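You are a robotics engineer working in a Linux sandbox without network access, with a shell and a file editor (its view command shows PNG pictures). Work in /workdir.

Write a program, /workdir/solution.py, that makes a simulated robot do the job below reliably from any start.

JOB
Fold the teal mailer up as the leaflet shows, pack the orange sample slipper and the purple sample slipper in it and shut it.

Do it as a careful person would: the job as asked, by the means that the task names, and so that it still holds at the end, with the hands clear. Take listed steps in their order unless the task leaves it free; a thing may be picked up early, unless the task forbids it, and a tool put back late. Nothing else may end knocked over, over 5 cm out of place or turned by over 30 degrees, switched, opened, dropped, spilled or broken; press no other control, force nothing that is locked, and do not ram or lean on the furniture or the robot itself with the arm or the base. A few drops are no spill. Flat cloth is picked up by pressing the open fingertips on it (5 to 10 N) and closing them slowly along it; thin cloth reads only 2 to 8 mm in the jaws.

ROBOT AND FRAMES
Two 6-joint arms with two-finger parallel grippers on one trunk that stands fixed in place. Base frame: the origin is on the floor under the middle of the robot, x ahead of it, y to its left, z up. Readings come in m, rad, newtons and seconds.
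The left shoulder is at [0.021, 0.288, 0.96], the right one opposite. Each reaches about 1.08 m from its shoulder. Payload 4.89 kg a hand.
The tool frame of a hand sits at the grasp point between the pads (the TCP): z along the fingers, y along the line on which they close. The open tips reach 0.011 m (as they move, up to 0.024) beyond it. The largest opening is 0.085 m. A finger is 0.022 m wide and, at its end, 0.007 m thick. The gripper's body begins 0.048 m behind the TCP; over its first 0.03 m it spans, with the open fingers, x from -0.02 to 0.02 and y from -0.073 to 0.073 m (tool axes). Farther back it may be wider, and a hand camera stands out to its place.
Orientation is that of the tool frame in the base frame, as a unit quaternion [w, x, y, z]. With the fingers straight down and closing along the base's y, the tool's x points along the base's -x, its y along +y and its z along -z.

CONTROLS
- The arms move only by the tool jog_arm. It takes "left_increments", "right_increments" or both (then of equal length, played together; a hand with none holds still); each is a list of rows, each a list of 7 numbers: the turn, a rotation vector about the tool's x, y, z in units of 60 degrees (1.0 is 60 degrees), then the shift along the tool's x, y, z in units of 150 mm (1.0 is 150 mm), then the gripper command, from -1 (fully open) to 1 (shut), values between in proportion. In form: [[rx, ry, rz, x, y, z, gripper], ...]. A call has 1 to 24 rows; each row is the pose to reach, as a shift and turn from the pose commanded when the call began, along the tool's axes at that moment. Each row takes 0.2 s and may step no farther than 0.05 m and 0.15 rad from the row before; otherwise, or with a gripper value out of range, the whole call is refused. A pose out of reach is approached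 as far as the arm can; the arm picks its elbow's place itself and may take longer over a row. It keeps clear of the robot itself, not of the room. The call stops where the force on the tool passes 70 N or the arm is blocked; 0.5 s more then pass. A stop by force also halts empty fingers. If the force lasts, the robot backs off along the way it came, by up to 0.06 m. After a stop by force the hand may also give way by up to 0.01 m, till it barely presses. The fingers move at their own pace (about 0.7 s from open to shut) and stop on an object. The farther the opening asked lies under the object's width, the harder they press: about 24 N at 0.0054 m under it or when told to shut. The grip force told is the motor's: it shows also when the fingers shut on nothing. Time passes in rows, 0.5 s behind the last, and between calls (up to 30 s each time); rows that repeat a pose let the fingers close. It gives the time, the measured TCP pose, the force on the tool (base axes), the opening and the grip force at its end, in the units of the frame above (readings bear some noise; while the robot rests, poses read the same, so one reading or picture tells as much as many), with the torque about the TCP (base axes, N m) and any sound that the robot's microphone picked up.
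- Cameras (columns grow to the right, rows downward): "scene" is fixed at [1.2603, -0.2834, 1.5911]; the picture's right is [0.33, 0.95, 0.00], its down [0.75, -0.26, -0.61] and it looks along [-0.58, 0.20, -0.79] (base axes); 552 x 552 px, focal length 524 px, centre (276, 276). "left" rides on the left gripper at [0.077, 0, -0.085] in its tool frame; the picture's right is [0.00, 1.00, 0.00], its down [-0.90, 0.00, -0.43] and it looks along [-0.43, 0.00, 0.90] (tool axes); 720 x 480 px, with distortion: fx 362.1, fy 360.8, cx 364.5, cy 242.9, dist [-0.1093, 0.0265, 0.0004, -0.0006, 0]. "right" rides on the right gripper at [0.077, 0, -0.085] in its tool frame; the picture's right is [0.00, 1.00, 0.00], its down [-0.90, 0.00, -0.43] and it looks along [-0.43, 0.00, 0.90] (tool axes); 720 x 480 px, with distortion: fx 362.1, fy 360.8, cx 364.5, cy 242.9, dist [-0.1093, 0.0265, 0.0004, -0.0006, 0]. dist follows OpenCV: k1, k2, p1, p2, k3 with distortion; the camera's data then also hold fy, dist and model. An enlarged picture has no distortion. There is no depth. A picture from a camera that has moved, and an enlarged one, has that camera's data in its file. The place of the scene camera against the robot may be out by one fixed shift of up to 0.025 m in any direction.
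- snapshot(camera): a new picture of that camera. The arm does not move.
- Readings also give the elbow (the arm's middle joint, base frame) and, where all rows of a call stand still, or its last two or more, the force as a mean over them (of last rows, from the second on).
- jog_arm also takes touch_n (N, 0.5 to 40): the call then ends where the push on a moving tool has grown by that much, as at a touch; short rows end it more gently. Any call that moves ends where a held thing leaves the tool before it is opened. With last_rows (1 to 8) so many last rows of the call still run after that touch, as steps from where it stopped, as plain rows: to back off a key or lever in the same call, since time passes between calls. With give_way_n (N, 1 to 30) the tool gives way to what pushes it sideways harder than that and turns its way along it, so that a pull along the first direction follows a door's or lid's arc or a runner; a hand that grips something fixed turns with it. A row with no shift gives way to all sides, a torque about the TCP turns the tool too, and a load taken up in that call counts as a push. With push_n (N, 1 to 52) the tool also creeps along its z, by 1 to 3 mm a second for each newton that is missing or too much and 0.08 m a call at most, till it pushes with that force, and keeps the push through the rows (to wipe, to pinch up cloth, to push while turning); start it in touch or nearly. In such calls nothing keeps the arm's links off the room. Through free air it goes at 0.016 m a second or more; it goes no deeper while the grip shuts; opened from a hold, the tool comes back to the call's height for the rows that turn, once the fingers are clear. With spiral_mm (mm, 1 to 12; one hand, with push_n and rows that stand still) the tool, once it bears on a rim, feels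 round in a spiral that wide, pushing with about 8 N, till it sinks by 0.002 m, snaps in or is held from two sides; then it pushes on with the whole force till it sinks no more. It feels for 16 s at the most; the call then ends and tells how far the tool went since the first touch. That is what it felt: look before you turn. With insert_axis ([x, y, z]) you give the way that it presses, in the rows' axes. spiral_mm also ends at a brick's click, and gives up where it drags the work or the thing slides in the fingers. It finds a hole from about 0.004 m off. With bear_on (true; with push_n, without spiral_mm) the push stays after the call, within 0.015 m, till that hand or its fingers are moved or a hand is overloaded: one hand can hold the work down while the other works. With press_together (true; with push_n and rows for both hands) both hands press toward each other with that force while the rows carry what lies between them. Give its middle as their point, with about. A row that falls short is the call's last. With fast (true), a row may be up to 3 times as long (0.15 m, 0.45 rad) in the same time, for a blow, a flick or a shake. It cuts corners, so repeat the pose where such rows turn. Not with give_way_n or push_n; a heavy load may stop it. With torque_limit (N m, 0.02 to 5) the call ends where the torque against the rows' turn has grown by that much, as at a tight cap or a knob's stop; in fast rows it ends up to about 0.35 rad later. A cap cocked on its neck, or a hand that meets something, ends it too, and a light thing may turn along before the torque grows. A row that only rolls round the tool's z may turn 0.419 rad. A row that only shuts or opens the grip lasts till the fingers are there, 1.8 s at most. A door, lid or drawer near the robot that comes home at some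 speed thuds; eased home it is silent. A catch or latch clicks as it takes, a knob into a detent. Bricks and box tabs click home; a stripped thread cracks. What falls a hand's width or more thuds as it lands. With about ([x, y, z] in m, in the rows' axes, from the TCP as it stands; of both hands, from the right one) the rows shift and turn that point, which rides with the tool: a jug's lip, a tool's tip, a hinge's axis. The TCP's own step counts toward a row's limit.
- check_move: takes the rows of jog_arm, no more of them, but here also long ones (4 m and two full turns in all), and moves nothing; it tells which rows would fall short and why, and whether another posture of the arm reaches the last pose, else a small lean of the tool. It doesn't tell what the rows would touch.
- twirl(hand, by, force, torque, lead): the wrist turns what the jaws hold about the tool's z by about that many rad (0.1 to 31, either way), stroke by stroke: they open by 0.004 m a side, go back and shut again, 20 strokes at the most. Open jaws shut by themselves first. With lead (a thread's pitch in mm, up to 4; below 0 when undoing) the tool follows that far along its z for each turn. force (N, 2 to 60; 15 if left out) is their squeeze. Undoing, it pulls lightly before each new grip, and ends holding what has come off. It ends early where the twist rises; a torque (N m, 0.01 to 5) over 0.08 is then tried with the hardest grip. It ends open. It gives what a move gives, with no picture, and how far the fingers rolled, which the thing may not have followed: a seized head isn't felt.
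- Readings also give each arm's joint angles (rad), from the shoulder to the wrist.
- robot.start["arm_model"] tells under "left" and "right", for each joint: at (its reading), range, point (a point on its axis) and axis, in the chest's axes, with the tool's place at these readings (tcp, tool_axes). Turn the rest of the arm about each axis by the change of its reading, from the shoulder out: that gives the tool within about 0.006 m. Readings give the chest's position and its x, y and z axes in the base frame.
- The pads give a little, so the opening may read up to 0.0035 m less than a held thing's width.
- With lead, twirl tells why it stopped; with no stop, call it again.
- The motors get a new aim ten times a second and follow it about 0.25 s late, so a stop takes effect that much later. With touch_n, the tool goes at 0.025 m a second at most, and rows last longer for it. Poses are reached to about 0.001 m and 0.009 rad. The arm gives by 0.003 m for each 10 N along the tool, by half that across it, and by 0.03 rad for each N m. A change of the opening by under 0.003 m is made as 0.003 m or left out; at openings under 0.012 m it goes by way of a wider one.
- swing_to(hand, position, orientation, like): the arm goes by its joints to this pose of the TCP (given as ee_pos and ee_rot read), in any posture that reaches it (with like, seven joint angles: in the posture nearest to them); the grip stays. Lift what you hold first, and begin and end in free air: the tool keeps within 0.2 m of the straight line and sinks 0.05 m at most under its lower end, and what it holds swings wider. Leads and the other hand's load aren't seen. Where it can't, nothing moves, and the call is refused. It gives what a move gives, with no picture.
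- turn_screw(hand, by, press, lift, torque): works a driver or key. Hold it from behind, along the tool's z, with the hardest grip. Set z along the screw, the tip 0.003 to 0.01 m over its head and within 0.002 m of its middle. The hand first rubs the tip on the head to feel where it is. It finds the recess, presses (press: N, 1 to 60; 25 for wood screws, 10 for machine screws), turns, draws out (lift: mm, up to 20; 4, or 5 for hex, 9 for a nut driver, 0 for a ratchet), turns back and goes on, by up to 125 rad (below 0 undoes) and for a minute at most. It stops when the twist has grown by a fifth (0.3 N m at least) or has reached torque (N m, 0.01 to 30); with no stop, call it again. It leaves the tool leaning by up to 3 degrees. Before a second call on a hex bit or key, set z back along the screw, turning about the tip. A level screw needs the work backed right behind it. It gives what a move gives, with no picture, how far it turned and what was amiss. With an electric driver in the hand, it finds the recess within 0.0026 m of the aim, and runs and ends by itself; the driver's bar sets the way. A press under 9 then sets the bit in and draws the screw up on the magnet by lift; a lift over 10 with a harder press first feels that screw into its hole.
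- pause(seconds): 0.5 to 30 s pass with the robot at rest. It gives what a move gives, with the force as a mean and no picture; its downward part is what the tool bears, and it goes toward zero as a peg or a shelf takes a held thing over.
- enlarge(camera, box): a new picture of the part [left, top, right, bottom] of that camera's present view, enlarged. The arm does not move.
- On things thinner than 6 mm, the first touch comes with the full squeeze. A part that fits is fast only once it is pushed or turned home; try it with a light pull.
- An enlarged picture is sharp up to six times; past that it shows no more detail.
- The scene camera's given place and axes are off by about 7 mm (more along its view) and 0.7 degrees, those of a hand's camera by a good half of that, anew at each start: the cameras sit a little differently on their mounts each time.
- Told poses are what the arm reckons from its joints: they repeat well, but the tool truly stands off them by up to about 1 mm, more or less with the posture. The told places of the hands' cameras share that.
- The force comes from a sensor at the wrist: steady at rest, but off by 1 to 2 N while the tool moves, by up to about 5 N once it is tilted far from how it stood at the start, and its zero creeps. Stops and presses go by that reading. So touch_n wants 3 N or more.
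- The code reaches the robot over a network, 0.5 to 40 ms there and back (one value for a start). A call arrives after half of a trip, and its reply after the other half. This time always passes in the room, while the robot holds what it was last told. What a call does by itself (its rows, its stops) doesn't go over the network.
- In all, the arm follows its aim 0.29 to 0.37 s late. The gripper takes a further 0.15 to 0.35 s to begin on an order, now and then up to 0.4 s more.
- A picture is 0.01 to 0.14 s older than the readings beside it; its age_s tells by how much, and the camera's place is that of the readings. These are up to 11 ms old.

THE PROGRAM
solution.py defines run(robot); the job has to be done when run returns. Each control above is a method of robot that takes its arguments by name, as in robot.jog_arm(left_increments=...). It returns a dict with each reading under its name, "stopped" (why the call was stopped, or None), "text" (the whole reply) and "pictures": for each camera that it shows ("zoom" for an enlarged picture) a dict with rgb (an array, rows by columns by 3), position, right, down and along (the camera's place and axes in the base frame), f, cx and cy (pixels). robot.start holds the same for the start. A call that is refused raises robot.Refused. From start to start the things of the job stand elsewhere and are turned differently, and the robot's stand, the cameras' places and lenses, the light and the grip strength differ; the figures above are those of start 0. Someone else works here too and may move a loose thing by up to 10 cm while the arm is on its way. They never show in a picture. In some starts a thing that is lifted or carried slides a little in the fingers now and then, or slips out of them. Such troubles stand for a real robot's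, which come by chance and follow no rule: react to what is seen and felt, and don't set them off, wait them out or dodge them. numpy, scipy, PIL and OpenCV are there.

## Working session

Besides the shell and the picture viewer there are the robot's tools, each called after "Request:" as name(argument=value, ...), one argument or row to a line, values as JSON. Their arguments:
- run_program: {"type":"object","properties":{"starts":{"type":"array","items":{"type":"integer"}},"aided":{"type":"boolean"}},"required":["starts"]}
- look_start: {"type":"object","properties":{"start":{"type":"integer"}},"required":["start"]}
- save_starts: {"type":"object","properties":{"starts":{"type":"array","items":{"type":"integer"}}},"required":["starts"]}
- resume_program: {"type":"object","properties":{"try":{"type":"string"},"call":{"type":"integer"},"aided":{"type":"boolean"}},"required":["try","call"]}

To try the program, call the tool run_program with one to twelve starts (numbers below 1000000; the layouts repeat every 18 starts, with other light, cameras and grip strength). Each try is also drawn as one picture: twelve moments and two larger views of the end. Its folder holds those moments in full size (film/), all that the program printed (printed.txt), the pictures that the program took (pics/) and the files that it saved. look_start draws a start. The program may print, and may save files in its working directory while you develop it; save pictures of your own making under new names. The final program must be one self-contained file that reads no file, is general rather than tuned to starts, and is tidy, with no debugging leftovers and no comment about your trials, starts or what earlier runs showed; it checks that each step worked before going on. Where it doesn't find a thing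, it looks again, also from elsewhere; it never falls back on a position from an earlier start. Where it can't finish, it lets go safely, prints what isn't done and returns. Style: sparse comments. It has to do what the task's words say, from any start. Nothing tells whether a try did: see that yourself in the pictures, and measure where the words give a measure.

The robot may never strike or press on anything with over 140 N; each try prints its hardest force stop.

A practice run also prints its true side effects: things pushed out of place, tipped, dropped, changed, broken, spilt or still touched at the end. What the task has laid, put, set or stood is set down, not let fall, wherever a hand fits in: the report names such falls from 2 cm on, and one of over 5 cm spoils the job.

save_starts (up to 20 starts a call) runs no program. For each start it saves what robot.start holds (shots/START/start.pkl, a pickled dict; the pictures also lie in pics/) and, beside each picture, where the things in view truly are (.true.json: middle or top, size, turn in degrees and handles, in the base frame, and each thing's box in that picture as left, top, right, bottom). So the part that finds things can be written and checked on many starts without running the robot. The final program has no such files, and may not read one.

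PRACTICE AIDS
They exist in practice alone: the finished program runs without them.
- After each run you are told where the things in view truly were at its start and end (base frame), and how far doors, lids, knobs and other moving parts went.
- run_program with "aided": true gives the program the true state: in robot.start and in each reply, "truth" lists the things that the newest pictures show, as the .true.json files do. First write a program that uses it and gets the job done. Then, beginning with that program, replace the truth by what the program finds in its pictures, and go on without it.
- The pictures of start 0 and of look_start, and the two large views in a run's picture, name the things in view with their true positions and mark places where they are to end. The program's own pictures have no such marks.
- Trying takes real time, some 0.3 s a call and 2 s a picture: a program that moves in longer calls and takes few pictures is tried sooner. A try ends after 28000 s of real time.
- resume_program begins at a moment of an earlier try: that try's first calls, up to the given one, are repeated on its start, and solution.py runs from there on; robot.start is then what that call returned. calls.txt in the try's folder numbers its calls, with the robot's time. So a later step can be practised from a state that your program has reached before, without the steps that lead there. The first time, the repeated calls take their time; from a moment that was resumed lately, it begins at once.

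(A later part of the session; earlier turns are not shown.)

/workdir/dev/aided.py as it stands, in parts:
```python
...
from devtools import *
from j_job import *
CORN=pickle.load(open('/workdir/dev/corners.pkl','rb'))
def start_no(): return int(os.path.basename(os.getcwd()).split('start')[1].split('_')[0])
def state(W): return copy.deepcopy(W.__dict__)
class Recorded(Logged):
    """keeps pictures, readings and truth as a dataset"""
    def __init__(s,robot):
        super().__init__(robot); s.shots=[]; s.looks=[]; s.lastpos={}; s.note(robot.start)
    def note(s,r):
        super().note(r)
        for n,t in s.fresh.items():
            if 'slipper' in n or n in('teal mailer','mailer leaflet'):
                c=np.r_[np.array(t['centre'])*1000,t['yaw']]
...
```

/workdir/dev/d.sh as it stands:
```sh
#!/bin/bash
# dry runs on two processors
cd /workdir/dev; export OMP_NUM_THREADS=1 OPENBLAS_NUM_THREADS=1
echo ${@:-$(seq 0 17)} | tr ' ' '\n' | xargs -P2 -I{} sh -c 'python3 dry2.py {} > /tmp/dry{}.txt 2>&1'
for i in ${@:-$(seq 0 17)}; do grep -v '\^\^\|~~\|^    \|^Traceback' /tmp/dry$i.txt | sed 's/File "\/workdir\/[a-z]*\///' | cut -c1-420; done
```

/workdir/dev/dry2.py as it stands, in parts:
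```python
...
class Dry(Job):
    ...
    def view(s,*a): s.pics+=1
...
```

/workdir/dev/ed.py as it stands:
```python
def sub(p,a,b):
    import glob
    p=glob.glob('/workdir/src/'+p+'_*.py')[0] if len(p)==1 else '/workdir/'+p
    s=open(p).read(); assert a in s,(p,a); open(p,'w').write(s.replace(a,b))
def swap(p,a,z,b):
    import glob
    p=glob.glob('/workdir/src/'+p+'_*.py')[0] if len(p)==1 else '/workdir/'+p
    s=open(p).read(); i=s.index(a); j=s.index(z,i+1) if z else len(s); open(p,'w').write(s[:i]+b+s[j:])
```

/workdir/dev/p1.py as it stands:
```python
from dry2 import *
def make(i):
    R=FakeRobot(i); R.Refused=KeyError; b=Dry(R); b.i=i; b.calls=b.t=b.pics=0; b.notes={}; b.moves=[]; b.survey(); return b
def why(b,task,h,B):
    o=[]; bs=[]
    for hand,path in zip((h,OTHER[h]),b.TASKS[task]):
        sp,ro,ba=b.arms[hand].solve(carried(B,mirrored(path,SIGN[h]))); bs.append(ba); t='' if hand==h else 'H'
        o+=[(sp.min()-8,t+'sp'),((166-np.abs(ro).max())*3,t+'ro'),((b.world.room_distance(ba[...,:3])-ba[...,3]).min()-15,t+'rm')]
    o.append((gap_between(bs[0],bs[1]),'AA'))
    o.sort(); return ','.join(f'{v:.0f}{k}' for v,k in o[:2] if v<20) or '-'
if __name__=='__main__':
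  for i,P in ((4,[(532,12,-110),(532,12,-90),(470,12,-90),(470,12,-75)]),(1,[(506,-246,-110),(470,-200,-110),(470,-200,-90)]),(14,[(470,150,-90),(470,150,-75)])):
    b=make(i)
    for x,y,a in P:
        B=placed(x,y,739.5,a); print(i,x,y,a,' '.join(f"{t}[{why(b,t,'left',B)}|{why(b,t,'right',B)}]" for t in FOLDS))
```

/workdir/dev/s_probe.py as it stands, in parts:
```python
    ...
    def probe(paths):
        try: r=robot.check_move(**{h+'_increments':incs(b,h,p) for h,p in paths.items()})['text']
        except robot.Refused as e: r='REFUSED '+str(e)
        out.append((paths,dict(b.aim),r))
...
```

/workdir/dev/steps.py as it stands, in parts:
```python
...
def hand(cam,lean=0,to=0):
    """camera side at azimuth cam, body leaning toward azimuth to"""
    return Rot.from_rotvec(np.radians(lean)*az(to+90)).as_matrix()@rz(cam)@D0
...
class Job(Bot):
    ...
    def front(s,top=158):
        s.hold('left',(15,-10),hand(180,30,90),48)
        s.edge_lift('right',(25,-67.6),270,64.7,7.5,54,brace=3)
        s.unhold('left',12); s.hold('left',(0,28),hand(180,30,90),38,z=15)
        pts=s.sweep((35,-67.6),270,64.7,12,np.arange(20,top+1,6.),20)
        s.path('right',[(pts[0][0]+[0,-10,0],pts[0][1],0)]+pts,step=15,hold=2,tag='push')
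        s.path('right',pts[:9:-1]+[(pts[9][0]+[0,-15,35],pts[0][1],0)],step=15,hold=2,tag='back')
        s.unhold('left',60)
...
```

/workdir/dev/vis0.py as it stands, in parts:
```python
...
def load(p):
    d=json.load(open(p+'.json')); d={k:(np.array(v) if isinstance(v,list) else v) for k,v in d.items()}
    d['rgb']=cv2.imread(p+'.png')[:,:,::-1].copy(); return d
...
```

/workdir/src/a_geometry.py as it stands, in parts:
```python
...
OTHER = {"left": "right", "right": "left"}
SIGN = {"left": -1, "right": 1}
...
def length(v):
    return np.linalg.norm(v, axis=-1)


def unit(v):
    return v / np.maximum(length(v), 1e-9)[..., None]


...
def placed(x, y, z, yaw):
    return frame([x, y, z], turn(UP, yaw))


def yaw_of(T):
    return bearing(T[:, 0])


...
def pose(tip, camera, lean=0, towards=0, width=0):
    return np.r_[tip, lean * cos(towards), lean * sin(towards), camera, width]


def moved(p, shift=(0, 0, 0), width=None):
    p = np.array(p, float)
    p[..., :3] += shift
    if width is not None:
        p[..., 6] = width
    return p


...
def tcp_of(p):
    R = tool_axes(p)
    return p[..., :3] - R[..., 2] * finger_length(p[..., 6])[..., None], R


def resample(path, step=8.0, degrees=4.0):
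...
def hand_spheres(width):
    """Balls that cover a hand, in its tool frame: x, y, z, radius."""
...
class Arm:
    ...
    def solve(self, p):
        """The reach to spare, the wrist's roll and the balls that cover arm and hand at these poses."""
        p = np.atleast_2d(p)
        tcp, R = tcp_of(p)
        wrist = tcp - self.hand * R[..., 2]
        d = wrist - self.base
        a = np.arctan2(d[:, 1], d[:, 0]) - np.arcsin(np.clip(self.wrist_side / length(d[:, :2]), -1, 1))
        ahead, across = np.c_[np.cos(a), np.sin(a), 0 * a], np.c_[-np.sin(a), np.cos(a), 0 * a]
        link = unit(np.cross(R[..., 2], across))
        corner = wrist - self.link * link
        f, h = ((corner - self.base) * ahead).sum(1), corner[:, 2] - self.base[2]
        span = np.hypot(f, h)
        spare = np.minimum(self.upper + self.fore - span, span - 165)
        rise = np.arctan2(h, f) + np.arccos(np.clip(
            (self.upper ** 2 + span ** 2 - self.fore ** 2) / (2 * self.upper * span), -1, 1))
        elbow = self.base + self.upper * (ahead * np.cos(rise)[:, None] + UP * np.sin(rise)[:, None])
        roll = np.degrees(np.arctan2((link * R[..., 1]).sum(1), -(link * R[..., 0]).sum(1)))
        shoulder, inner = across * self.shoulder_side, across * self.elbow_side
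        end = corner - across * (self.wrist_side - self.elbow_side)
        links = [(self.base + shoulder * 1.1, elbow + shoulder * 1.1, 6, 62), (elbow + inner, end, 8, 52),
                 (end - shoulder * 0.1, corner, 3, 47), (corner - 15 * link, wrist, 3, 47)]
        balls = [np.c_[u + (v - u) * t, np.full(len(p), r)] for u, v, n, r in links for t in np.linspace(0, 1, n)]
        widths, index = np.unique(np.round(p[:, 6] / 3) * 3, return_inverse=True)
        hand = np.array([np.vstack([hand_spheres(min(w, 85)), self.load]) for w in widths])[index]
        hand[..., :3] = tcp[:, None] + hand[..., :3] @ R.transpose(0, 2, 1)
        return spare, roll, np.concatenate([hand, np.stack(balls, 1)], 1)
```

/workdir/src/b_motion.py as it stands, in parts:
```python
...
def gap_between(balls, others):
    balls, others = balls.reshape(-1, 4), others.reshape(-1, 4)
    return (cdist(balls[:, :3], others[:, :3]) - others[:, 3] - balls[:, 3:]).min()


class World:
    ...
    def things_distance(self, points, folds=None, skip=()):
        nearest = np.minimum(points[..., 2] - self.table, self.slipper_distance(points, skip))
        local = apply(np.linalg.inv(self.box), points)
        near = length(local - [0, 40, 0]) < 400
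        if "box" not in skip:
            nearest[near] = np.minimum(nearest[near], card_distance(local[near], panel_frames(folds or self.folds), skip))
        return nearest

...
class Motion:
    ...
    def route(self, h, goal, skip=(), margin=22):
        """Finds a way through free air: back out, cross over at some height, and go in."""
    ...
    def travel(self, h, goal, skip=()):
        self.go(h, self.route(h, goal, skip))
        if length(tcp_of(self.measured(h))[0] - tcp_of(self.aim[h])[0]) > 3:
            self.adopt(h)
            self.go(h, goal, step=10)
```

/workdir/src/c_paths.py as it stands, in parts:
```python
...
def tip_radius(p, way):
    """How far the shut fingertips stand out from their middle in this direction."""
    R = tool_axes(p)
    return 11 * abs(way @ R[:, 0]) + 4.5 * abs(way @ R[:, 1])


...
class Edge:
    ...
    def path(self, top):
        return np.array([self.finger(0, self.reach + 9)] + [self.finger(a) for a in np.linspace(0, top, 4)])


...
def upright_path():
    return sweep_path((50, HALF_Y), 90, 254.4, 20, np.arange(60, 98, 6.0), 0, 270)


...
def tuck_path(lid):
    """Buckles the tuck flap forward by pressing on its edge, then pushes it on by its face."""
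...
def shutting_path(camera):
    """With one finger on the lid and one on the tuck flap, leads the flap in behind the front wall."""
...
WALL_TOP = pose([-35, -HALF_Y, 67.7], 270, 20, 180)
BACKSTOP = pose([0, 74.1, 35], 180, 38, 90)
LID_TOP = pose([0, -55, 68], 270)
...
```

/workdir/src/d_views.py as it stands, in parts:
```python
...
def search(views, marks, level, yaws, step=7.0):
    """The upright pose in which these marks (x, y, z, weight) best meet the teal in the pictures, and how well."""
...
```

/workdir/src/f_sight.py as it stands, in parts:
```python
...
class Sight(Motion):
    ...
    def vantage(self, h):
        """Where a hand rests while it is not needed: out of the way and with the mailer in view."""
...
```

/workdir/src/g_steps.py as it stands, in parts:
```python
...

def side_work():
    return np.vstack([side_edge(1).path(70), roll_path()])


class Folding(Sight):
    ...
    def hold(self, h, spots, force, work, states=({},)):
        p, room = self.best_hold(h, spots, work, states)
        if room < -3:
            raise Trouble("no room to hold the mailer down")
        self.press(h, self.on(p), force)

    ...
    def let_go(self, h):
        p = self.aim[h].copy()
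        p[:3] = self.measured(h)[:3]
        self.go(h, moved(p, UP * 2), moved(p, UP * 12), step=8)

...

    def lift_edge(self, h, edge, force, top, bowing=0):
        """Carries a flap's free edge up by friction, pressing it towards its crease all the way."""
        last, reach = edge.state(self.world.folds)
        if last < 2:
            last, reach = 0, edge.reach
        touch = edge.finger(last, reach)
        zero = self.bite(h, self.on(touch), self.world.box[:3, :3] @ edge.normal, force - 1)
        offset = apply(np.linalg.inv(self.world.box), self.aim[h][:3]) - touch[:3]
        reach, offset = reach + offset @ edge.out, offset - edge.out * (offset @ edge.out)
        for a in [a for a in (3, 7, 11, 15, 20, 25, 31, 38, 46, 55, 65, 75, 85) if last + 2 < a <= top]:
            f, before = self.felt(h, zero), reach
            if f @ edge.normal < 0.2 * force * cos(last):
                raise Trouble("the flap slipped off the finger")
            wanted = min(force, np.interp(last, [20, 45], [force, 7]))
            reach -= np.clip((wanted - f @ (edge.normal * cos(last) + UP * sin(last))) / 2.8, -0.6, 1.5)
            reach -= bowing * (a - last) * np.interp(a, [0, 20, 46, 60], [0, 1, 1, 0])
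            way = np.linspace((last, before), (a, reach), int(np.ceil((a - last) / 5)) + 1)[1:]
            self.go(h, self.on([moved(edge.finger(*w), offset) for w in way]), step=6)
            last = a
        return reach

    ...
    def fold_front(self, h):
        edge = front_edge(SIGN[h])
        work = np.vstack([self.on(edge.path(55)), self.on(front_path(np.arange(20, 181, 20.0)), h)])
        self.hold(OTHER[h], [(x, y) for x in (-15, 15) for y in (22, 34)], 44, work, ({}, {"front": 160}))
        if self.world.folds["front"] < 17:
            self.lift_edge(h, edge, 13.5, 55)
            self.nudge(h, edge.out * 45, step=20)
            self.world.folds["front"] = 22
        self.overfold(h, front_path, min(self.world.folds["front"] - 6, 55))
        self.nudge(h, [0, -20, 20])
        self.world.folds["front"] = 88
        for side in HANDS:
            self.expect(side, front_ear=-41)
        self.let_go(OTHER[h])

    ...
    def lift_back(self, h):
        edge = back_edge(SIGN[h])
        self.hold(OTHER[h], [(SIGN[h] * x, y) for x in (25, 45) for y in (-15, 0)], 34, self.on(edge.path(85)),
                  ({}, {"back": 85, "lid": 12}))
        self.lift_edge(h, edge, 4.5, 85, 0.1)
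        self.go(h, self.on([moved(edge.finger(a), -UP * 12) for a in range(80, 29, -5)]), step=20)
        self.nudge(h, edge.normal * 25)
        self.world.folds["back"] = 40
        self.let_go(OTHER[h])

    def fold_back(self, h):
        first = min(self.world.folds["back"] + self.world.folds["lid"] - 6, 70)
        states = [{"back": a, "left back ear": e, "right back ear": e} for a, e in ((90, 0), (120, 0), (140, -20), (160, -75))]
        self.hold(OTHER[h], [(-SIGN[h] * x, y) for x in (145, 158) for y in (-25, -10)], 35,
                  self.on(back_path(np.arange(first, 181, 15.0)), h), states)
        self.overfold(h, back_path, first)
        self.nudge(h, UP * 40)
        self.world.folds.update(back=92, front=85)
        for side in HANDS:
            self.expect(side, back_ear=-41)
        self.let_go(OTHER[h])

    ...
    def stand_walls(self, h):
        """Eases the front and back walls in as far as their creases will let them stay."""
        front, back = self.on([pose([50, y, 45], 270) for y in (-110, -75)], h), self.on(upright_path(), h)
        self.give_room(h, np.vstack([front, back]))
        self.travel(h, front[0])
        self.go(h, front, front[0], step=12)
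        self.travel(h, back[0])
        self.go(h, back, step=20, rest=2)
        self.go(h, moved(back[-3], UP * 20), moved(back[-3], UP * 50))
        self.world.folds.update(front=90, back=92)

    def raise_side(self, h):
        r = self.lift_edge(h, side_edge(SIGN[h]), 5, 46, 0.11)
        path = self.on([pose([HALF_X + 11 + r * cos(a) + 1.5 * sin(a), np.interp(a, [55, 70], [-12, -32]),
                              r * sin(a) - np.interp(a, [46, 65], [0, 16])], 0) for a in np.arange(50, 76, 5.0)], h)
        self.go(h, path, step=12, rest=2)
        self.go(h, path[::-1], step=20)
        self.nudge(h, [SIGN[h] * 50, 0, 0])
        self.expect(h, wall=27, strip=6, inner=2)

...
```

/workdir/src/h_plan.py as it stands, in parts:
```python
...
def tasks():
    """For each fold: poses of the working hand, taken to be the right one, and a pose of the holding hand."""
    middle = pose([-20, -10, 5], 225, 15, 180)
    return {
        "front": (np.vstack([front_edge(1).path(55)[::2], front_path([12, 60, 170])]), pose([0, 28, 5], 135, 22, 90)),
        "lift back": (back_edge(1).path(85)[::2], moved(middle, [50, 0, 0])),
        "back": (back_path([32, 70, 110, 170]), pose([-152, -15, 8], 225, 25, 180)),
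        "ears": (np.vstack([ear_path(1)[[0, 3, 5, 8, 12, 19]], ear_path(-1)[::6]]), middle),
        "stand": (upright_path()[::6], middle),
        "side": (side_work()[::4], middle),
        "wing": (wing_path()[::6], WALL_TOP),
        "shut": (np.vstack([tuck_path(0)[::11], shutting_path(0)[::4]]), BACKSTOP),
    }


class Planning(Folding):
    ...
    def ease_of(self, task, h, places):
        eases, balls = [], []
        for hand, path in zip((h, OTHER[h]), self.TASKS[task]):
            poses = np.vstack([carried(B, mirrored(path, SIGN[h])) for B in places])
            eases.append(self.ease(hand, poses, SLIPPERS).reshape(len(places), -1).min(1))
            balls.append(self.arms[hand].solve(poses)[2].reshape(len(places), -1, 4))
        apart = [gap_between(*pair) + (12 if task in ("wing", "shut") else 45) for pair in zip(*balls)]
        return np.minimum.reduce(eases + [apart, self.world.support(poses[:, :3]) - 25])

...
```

```bash
cd /workdir && cat > /tmp/b.py <<'E'
import sys,re; sys.path.insert(0,'/workdir/dev')
from p1 import *
st,out=pickle.load(open('/workdir/data/probe.pkl','rb'))
b=make(1); n0=len(hand_spheres(0))
def feat(h,q):
    sp,ro,x=b.arms[h].solve(q); x=x[0]; base=b.arms[h].base; P=x[:,:3]
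    body=np.minimum(np.hypot((P[:,0]-180).clip(0),(P[:,2]-810).clip(0)),length(P[:,:2]-[20,0])-35)-x[:,3]
    tcp,R=tcp_of(q); wrist=tcp-242*R[:,2]; e=np.vstack([x[:n0],x[-6:]])
    return np.round([sp[0]+165,gap_between(x[:n0],x[n0:n0+6]),gap_between(x[-6:],x[n0:n0+6]),gap_between(e,np.array([np.r_[base+UP*z,65] for z in (0,-60,-120)])),length((wrist-base)[:2]),gap_between(x[:n0],x[n0+6:n0+14]),np.r_[body[:n0],body[-6:]].min()]).astype(int)
print('span hand-upper wrist-upper column rho hand-fore body')
F=[];G=[]
for paths,aim,t in out:
    m=re.search(r'\(row (\d+): ([^;]*); short by ([\d.]+) m',t); h=list(paths)[0]; p=paths[h]
    if len(paths)==2 or m and int(m.group(1))==1: continue
    if m: k=int(m.group(1))-1; q=moved(p[k],unit(p[0,:3]-p[1,:3])*min(float(m.group(3))*1000,8)); F.append(feat(h,q))
F=np.array(F)
print(np.sort(F[(F[:,0]>165)&(F[:,4]>160)&(F[:,6]>20)&(F[:,3]>30),1]))
rest=F[(F[:,0]>165)&(F[:,1]>42)&(F[:,4]>160)]; print(rest)
B=placed(518,-351,739.5,-54); b.world.box=B; v=b.vantage('right'); print(v,feat('right',v))
b.aim['right']=b.on(pose([25,-130,60],270)); b.aim['left']=b.on(pose([-24,36,5],135,22,90)); b.world.slippers={}
for q in resample(b.route('right',v),40,7.5): print(q,feat('right',q))
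E
python3 /tmp/b.py
```

```text
span hand-upper wrist-upper column rho hand-fore body
[  6   9  11  14  15  16  17  17  18  18  18  19  20  20  20  21  21  21  21  22  22  22  23  23  24  24  25  26  27  27  28  28  28  30  30  31  31  31  31  32  33  34  34  34  34  36  36  37  40
  40  41  45  46  46  46  52  54  61  66  71  71  74  75  82  85  85  96  97 118 123 125 125 129 144 151 151 151 161 196]
[[468 196 251 197 168  64 268]
 [262  85 120 113 204  64 183]
 [193  85  57  56 293  64  -6]
 [176  54  46  64 199  53 169]
 [199  81  63  50 299  64  -8]
 [243  66 105  67 187  64 157]
 [382 129 207 141 193  64 276]
 [371 161 198 227 196  57 281]
 [201  94  63  89 301  63  -5]
 [240  77 104  22 225  54 118]
 [365 144 196 216 197  54 313]
 [452  96 248 147 175  64 276]
 [438 123 238 176 172  64 313]
 [314  97 163  31 220  55 107]
 [388  46 217  81 182  64 249]
 [356  45 194  61 178  59 234]
 [243  96 108  23 224  41 157]
 [300  75 149 126 211  63 216]
 [201 100  64  51 303  64  -8]
 [347  71 190  38 204  23 155]
 [339  46 179 115 201  64 227]
 [350 151 182 185 200  64 292]
 [488 151 258 197 161  64 234]
 [291 125 141 179 194  57 283]
 [475 151 258 155 169  59 252]
 [254  82 112 112 202  64 178]
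 [339  71 178 125 194  62 235]
 [317  85 161 139 203  64 227]
 [292  52 146  79 189  64 182]
 [171  71  40  20 239  44  53]
 [258 197 113 146 381  36 -23]
 [251  46 113  69 199  64 144]
 [194 106  58  42 296  57   3]
 [356  74 191 141 194  64 242]
 [432 125 234 144 182  64 286]
 [381  61 211 116 161  62 228]
 [276 146 130 115 362  55 -21]
 [181 118  44  69 176  64 206]]
[ 347.9 -370.9 1110.8  -27.6   -4.7 -170.3   85. ] [343 151 178 181 173  58 262]
[ 427.5 -447.6  799.5    0.     0.   216.     0. ] [265 232 118 153 369  64 190]
[ 419.6 -440.   830.6   -2.8   -0.5  213.4    8.5] [258 211 111 146 347  64 194]
[ 411.6 -432.3  861.8   -5.5   -0.9  210.7   17. ] [254 191 109 142 326  64 201]
[ 403.6 -424.6  892.9   -8.3   -1.4  208.1   25.5] [255 174 109 143 306  64 212]
[ 395.7 -417.   924.   -11.    -1.9  205.5   34. ] [259 160 114 147 285  63 226]
[ 387.7 -409.3  955.1  -13.8   -2.3  202.8   42.5] [267 149 122 155 265  63 236]
[ 379.7 -401.6  986.3  -16.6   -2.8  200.2   51. ] [278 142 131 155 245  62 250]
[ 371.8 -393.9 1017.4  -19.3   -3.3  197.6   59.5] [291 139 141 157 226  61 267]
[ 363.8 -386.3 1048.5  -22.1   -3.8  194.9   68. ] [307 140 152 162 207  60 287]
[ 355.9 -378.6 1079.6  -24.8   -4.2  192.3   76.5] [324 144 164 170 190  59 277]
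[ 347.9 -370.9 1110.8  -27.6   -4.7  189.7   85. ] [343 151 178 181 173  58 262]
```

```bash
cd /workdir && cat > /tmp/b.py <<'E'
import sys,re; sys.path.insert(0,'/workdir/dev')
from p1 import *
b=make(4); n0=len(hand_spheres(0))
def nm(i): return 'f' if i<32 else ['b96','b122','b150','b178','b208','b242','b270','cam','cam2','box','box2','u0','u1','u2','u3','u4','u5','F0','F1','F2','F3','F4','F5','F6','F7','w0','w1','w2','x0','x1','x2'][i-32]
W=np.vstack([tuck_path(0),shutting_path(0)])
for B in (placed(477,1,739.5,-97),placed(477,1,739.5,-90),placed(477,1,739.5,-80),placed(540,1,739.5,-90),placed(480,100,739.5,-90),placed(480,-200,739.5,-90),placed(480,-200,739.5,-110)):
  b.world.box=B; o=''
  for h in HANDS:
    x=b.arms[h].solve(b.on(W,h))[2]
    for bs in (BACKSTOP,pose([-20,74,35],180,42,115),pose([-20,74,35],180,48,130)):
        y=b.arms[OTHER[h]].solve(b.on(bs,h))[2][0]
        D=np.array([cdist(q[:,:3],y[:,:3])-q[:,3:]-y[:,3] for q in x]); k,i,j=np.unravel_index(D.argmin(),D.shape); o+=f' {D.min():.0f}@{k}{nm(i)}-{nm(j)}'
    o+=' |'
  print(B[:2,3],round(yaw_of(B)),o)
b.world.folds.update(back=90,lid=-3)
for bs in (BACKSTOP,pose([-20,74,35],180,42,115),pose([-20,74,35],180,48,130)):
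    y=b.arms['left'].solve(b.on(bs))[2][0]; d=b.world.things_distance(y[:,:3])-y[:,3]; print(np.sort(d)[:12],tip_radius(bs,np.array([0,1,0.])))
E
python3 /tmp/b.py
```

```text
[477.   1.] -97  17@1box-x0 57@1f-x0 87@25f-f | 5@1box-x0 43@1f-x0 75@13b270-u5 |
[477.   1.] -90  10@1box-x0 50@1f-x0 85@1f-x0 | 10@1box-x0 50@1f-x0 84@1f-x0 |
[477.   1.] -80  0@14b270-u5 41@1f-x0 62@13b270-u5 | 20@1box-x0 61@1f-x0 87@25f-f |
[540.   1.] -90  8@1box-x0 48@1f-x0 83@1f-x0 | 8@1box-x0 48@1f-x0 83@1f-x0 |
[480. 100.] -90  19@1box-x0 61@1f-x0 87@25f-f | -3@13b270-u5 36@12b270-u5 55@12b270-u5 |
[ 480. -200.] -90  -34@12b270-u5 -18@14b270-u4 -7@14b270-u4 | 27@1box-x0 72@1f-x0 87@25f-f |
[ 480. -200.] -110  8@1box-x0 45@1f-x0 72@13b270-u4 | 6@1box-x0 47@1f-x0 82@1f-x0 |
[0.8 0.8 1.6 3.7 3.7 3.9 5.2 5.2 5.5 5.5 6.2 9.2] 3.5460483912302503
[-0.   0.9  1.3  2.9  3.3  4.1  4.5  4.7  5.3  5.8  6.1  8.4] 4.632787014285061
[-2.8 -0.7  0.4  1.6  2.1  3.4  3.7  4.   4.2  4.7  6.4  7.7] 5.418405505498796
```

```bash
cd /workdir && cat > /tmp/b.py <<'E'
import sys,re; sys.path.insert(0,'/workdir/dev')
from p1 import *
b=make(4); n0=len(hand_spheres(0))
def nm(i): return 'f' if i<32 else ['b96','b122','b150','b178','b208','b242','b270','cam','cam2','box','box2','u0','u1','u2','u3','u4','u5','F0','F1','F2','F3','F4','F5','F6','F7','w0','w1','w2','x0','x1','x2'][i-32]
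b.world.box=placed(477,1,739.5,-97)
for bs in (BACKSTOP,pose([-20,74,35],180,42,115)):
  q=b.arms['right'].solve(b.on(pose([0,-9.6,193.8],0,30,270,85)))[2][0]; y=b.arms['left'].solve(b.on(bs))[2][0]
  D=cdist(q[:,:3],y[:,:3])-q[:,3:]-y[:,3]
  print([(round(D.flat[k]),nm(k//63),nm(k%63)) for k in np.argsort(D.ravel())[:14]])
E
python3 /tmp/b.py; ls runs/049_start4/film
```

```text
[(16, 'b270', 'u5'), (28, 'x2', 'u5'), (29, 'b242', 'u5'), (52, 'b208', 'u5'), (61, 'b270', 'u4'), (65, 'x1', 'u5'), (68, 'x2', 'u4'), (69, 'b242', 'u4'), (74, 'b178', 'u5'), (81, 'f', 'x0'), (86, 'f', 'f'), (86, 'f', 'f'), (86, 'x1', 'u4'), (86, 'b208', 'u4')]
[(60, 'b270', 'u5'), (72, 'x2', 'u5'), (73, 'b242', 'u5'), (82, 'b270', 'u4'), (90, 'x2', 'u4'), (91, 'b242', 'u4'), (95, 'b208', 'u5'), (97, 'f', 'f'), (103, 'f', 'f'), (103, 'f', 'f'), (107, 'f', 'f'), (108, 'f', 'f'), (109, 'b208', 'u4'), (110, 'f', 'f')]
00_0s.png
01_30s.png
02_64s.png
03_87s.png
04_117s.png
05_169s.png
06_210s.png
07_299s.png
08_379s.png
09_470s.png
10_644s.png
11_687s.png
```

View /workdir/runs/049_start4/film.png

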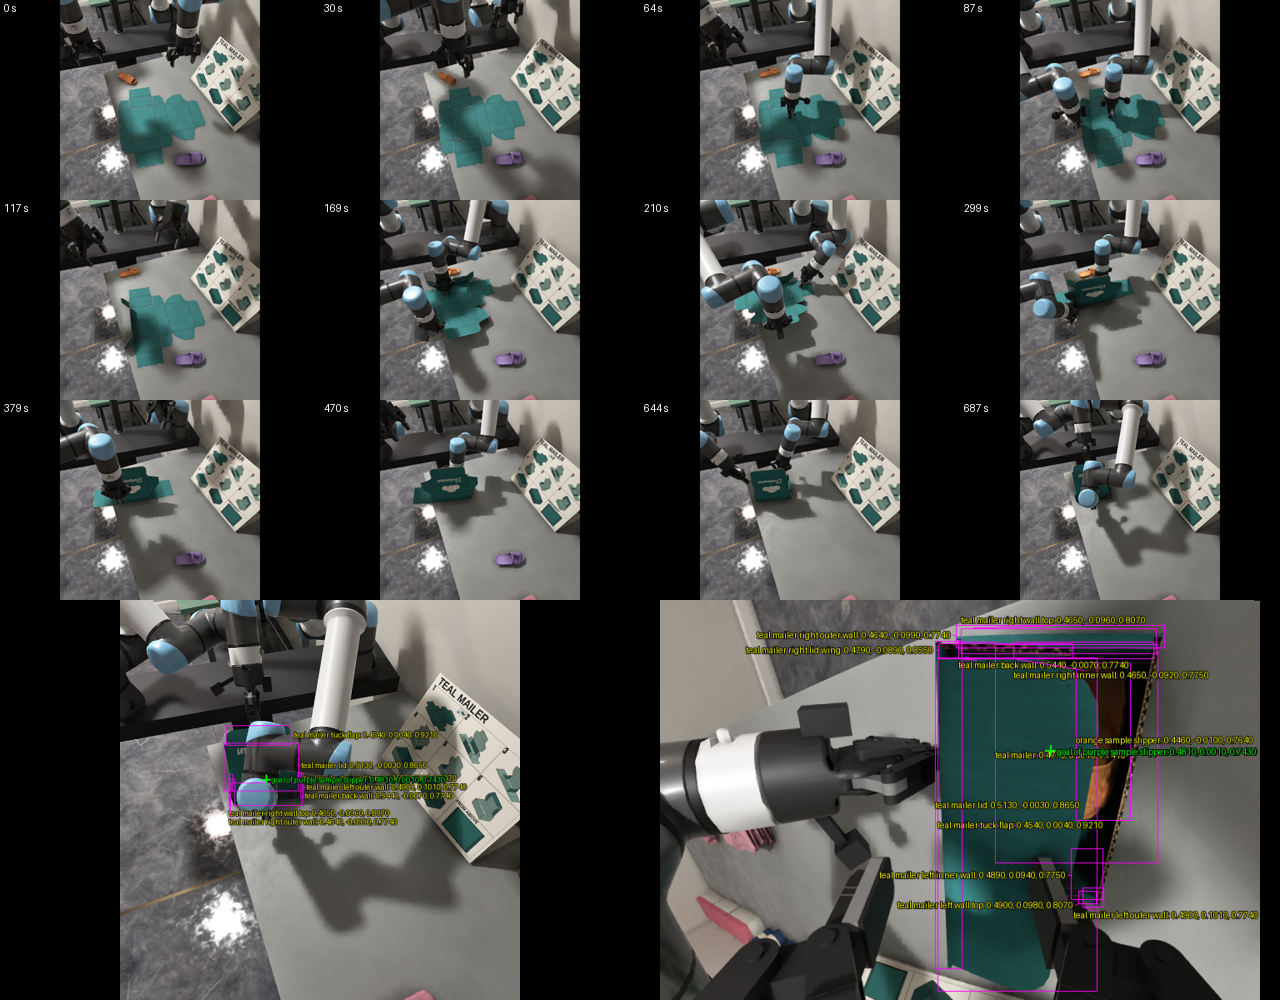

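```bash
cd /workdir && cat > /tmp/a.py <<'E'
import sys; sys.path.insert(0,'/workdir/dev')
from ed import *
sub('a','''        spare = np.minimum(self.upper + self.fore - span, span - 165)
''','')
sub('a','''(corner - 15 * link, wrist, 3, 47)]''','''(corner - 15 * link, wrist, 3, 47),
                 (self.base + shoulder * 1.2, elbow + shoulder * 1.2, 2, 68)]''')
sub('a','''        return spare, roll,''','''        beside = hand[..., :3] - (self.base + shoulder * 1.1)[:, None]
        along = unit(elbow - self.base)[:, None]
        beside -= along * (beside * along).sum(-1, keepdims=True).clip(0, self.upper)
        spare = np.minimum.reduce([self.upper + self.fore - span, span - 165, length(d[:, :2]) - 228,
                                   (length(beside) - hand[..., 3]).min(1) - 104])
        return spare, roll,''')
sub('c','BACKSTOP = pose([0, 74.1, 35], 180, 38, 90)','BACKSTOP = pose([-8, 75.2, 35], 180, 42, 115)')
sub('h','shutting_path(0)[::4]','shutting_path(0)[[0, 2, 4, 9, 13]]')
sub('h','''(12 if task in ("wing", "shut") else 45)''','''{"shut": -5, "wing": 12}.get(task, 45)''')
sub('g','def lift_edge(self, h, edge, force, top, bowing=0):','def lift_edge(self, h, edge, force, stops, bowing=0):')
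sub('g','''[a for a in (3, 7, 11, 15, 20, 25, 31, 38, 46, 55, 65, 75, 85) if last + 2 < a <= top]''','[a for a in stops if a > last + 2]')
sub('g','self.lift_edge(h, edge, 13.5, 55)','self.lift_edge(h, edge, 15, (35, 55))')
sub('g','self.lift_edge(h, edge, 4.5, 85, 0.1)','self.lift_edge(h, edge, 4.5, LIFT_STOPS, 0.1)')
sub('g','5, 46, 0.11)','5, LIFT_STOPS[:-4], 0.11)')
sub('g','SWAYS = ','LIFT_STOPS = (3, 7, 11, 15, 20, 25, 31, 38, 46, 55, 65, 75, 85)\nSWAYS = ')
sub('g','[55, 70], [-12, -32]','[52, 65], [-12, -40]')
swap('g','        front, back = self.on([pose([50, y, 45]','        self.travel(h, front[0])','''        front, back = self.on([pose([50, y, 45], 270) for y in (-110, -77.5)], h), self.on(upright_path(), h)
        self.hold(OTHER[h], beside(-SIGN[h]), 15, np.vstack([front, back]), SWAYS)
''')
sub('g','''        self.world.folds.update(front=90, back=92)
''','''        self.world.folds.update(front=90, back=92)
        self.let_go(OTHER[h])
''')
sub('g','[(-SIGN[h] * x, y) for x in (145, 158) for y in (-25, -10)], 35,\n                  self.on','beside(-SIGN[h]), 35, self.on')
sub('g','def side_work():','''def beside(sx):
    return [(sx * x, y) for x in (145, 158) for y in (-25, -10)]


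def side_work():''')
sub('h','''    return {
        "front"''','''    aside = pose([-152, -15, 8], 225, 25, 180)
    return {
        "front"''')
sub('h','170]), pose([-152, -15, 8], 225, 25, 180))','170]), aside)')
sub('h','(upright_path()[::6], middle)','(upright_path()[::6], aside)')
E
python3 /tmp/a.py; dev/d.sh | cut -c1-250
cat > dev/data.py <<'E'
import sys,glob,pickle; sys.path.insert(0,'/workdir/dev')
from devtools import *
def load(name):
    return pickle.load(open(sorted(glob.glob(f'/workdir/data/{name}.pkl'))[-1],'rb'))
def picture(shot):
    p=dict(shot['picture']); p['rgb']=cv2.imdecode(np.frombuffer(p['rgb'],np.uint8),1); return p
def sheet(ims,cols,w,h=None):
    h=h or w*2//3; out=[]
    for im in ims:
        k=min(w/im.shape[1],h/im.shape[0]); im=cv2.resize(im,None,fx=k,fy=k,interpolation=cv2.INTER_AREA)[:h,:w]
        o=np.zeros((h,w,3),np.uint8); o[:im.shape[0],:im.shape[1]]=im; out.append(o)
    out+=[out[0]*0]*(-len(out)%cols)
    cv2.imwrite('/workdir/pics/t.png',np.vstack([np.hstack(out[k:k+cols]) for k in range(0,len(out),cols)])[:,:,::-1])
if __name__=='__main__':
    D=load(sys.argv[1]); print([len(l['shots']) for l in D['looks']])
    sheet([picture(s)['rgb'] for i in sys.argv[2:] for s in D['looks'][int(i)]['shots']],3,520)
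E
python3 dev/data.py 049_start7 6 8 11 16
```

```text
0 (650,-100,-15) (650,-100,-15) ol(29,8)>321,97 Cr>471,-99,-100 pr(29,41)>501,-117 ol(29,8)>445,-82 calls 280 pics 55 t 561 cpu 10 {}
1 (662,-501,-53) (512,-351,-53) or(29,8)>682,79 Cr>476,-206,-110 Cr>494,-189,-80 pr(29,22)>524,-172 ol(29,8)>468,-206 calls 300 pics 61 t 624 cpu 10 {}
2 (733,81,28) (733,81,28) ol(29,8)>290,42 Cl>513,3,-90 pl(29,31)>545,-9 ol(29,8)>484,-9 calls 279 pics 55 t 554 cpu 8 {}
3 (785,5,67) (695,-55,67) ol(29,22)>295,280 Cr>445,5,-90 pr(29,51)>477,17 ol(29,13)>416,17 calls 287 pics 58 t 583 cpu 8 {}
4 (698,18,-5) (698,18,-5) ol(29,8)>321,4 Cl>498,2,-90 pl(29,22)>530,-10 ol(29,8)>469,14 calls 280 pics 55 t 555 cpu 7 {}
5 (745,20,-24) (745,20,-24) ol(29,8)>384,26 Cl>524,27,-90 pl(29,41)>556,39 ol(29,8)>495,15 calls 279 pics 55 t 547 cpu 7 {}
6 (746,-161,-43) (716,-161,-43) ol(29,8)>628,317 Cr>524,12,-90 pr(48,40)>824,-198 pr(29,22)>556,24 ol(29,8)>495,0 calls 298 pics 61 t 586 cpu 10 {}
7 (805,7,46) (745,-53,46) ol(29,8)>329,65 Cr>519,-70,-100 pr(-15,20)>796,-122 pr(29,22)>549,-87 ol(29,8)>493,-53 calls 302 pics 61 t 610 cpu 10 {'move_slipper<move_slipper r spare': 0}
8 (709,-325,-44) (619,-295,-44) ol(29,8)>689,204 Cr>502,-53,-90 pr(29,22)>534,-65 ol(29,8)>473,-65 calls 291 pics 58 t 586 cpu 8 {}
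9 (831,201,61) (651,81,61) ol(29,13)>340,395 Cl>508,53,-90 pl(29,41)>540,41 ol(29,13)>479,65 calls 285 pics 58 t 574 cpu 9 {}
10 (674,-111,-89) (644,-111,-89) Cl>508,16,-90 pr(29,22)>540,28 ol(29,8)>479,28 calls 274 pics 55 t 545 cpu 7 {}
11 (716,-53,5) (716,-53,5) ol(29,8)>376,216 Cr>477,-46,-100 pl(29,22)>506,-63 ol(29,8)>450,-29 calls 281 pics 55 t 562 cpu 7 {}
12 (749,92,41) (719,62,41) ol(29,8)>379,337 Cl>517,13,-90 pl(29,31)>549,25 ol(29,8)>488,25 calls 290 pics 58 t 584 cpu 9 {}
13 (779,25,13) (779,25,13) ol(29,8)>355,4 Cr>500,10,-90 pl(29,31)>532,-2 ol(29,8)>471,22 calls 278 pics 55 t 552 cpu 7 {}
14 (732,121,14) (732,121,14) ol(-15,10)>333,343 Cl>493,89,-90 pl(29,22)>525,77 ol(29,13)>464,101 calls 281 pics 55 t 568 cpu 8 {}
15 (729,195,35) (699,165,35) ol(29,8)>362,386 Cl>486,104,-90 pl(-15,20)>853,323 pl(29,22)>518,116 ol(29,8)>457,92 calls 297 pics 61 t 599 cpu 10 {}
16 (693,-48,56) (693,-48,56) ol(29,8)>303,155 Cr>508,-75,-100 pl(29,22)>537,-92 ol(29,8)>477,-82 calls 281 pics 55 t 562 cpu 8 {}
17 (801,-6,41) (741,-6,41) ol(29,8)>387,298 Cr>477,-2,-90 pl(29,51)>777,-92 pr(29,22)>509,10 ol(29,8)>448,10 calls 299 pics 61 t 607 cpu 8 {}
[10, 3, 3, 3, 3, 3, 3, 3, 3, 3, 3, 3, 3, 3, 3, 3, 3, 3, 3]
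```

View /workdir/pics/t.png

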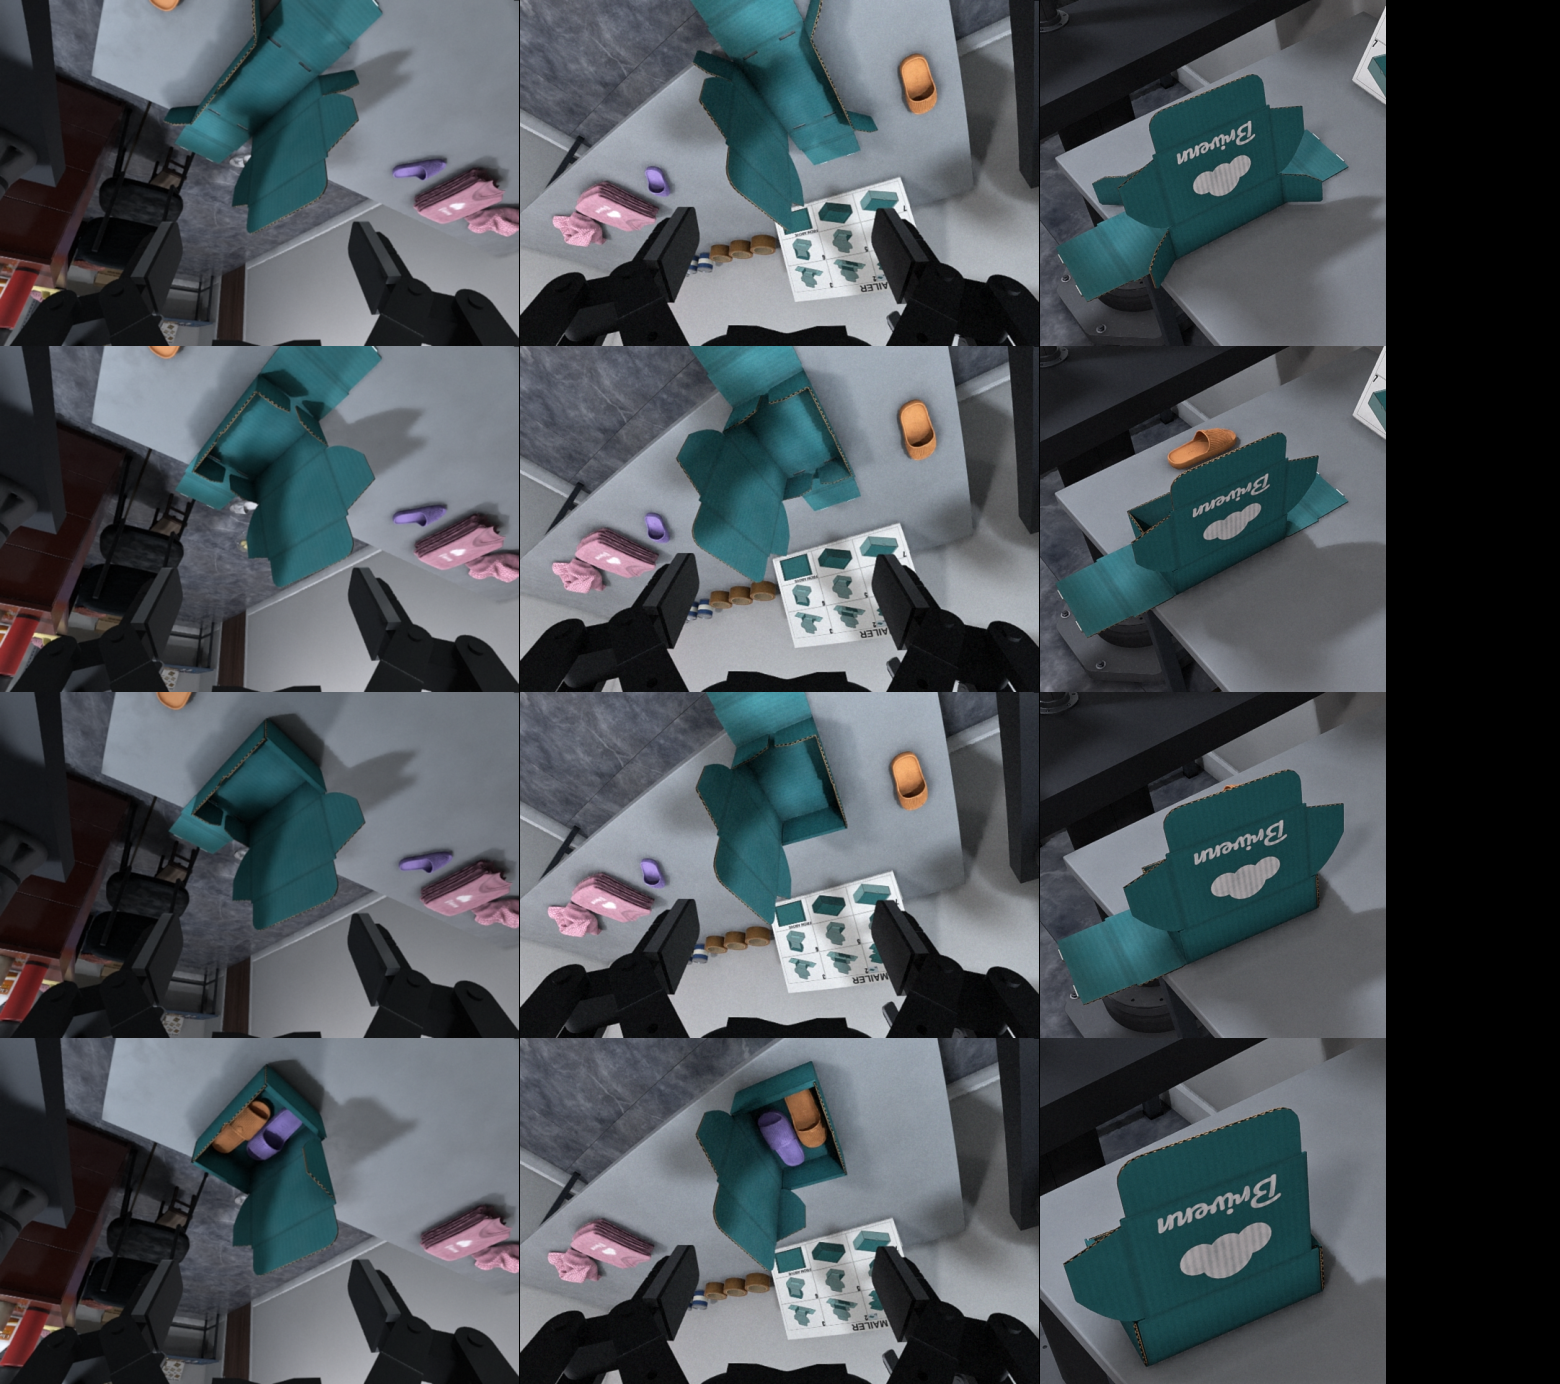

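```bash
cd /workdir && grep -c "beside" src/a_geometry.py src/g_steps.py && cat >> dev/data.py <<'E'
E
python3 - <<'E'
import sys; sys.path.insert(0,'/workdir/dev')
from ed import *
sub('dev/data.py',"if __name__","""from j_job import *
class Replay(Job):
    def __init__(s,D):
        class R: start=D['start']; Refused=KeyError
        super().__init__(R); s.D=D
    def call(s,name,**k):
        s.reading=s.shot['reading']; p=picture(s.shot); s.rgb=p['rgb']; return {'pictures':{s.shot['camera']:p}}
    def views_of(s,i):
        out=[]
        for s.shot in s.D['looks'][i]['shots']: out.append(s.view(s.shot['camera'])); out[-1].rgb=s.rgb
        return out
if __name__""")
E
cat > /tmp/b.py <<'E'
import sys; sys.path.insert(0,'/workdir/dev')
from data import *
b=Replay(load('049_start7')); ims=[]
for v,(x,y) in zip(b.views_of(8),((220,0),(200,0),(0,100))):
    s=(slice(y,y+(240 if x else 400)),slice(x,x+(320 if x else 540)))
    up=lambda a: cv2.resize(a,(960,720),interpolation=cv2.INTER_CUBIC)
    ims+=[up(v.rgb[s]),up(np.repeat((v.layers['teal'][s]*255).astype(np.uint8)[...,None],3,2))]
sheet(ims,2,640,480)
E
python3 /tmp/b.py
```

```text
src/a_geometry.py:3
src/g_steps.py:4
```

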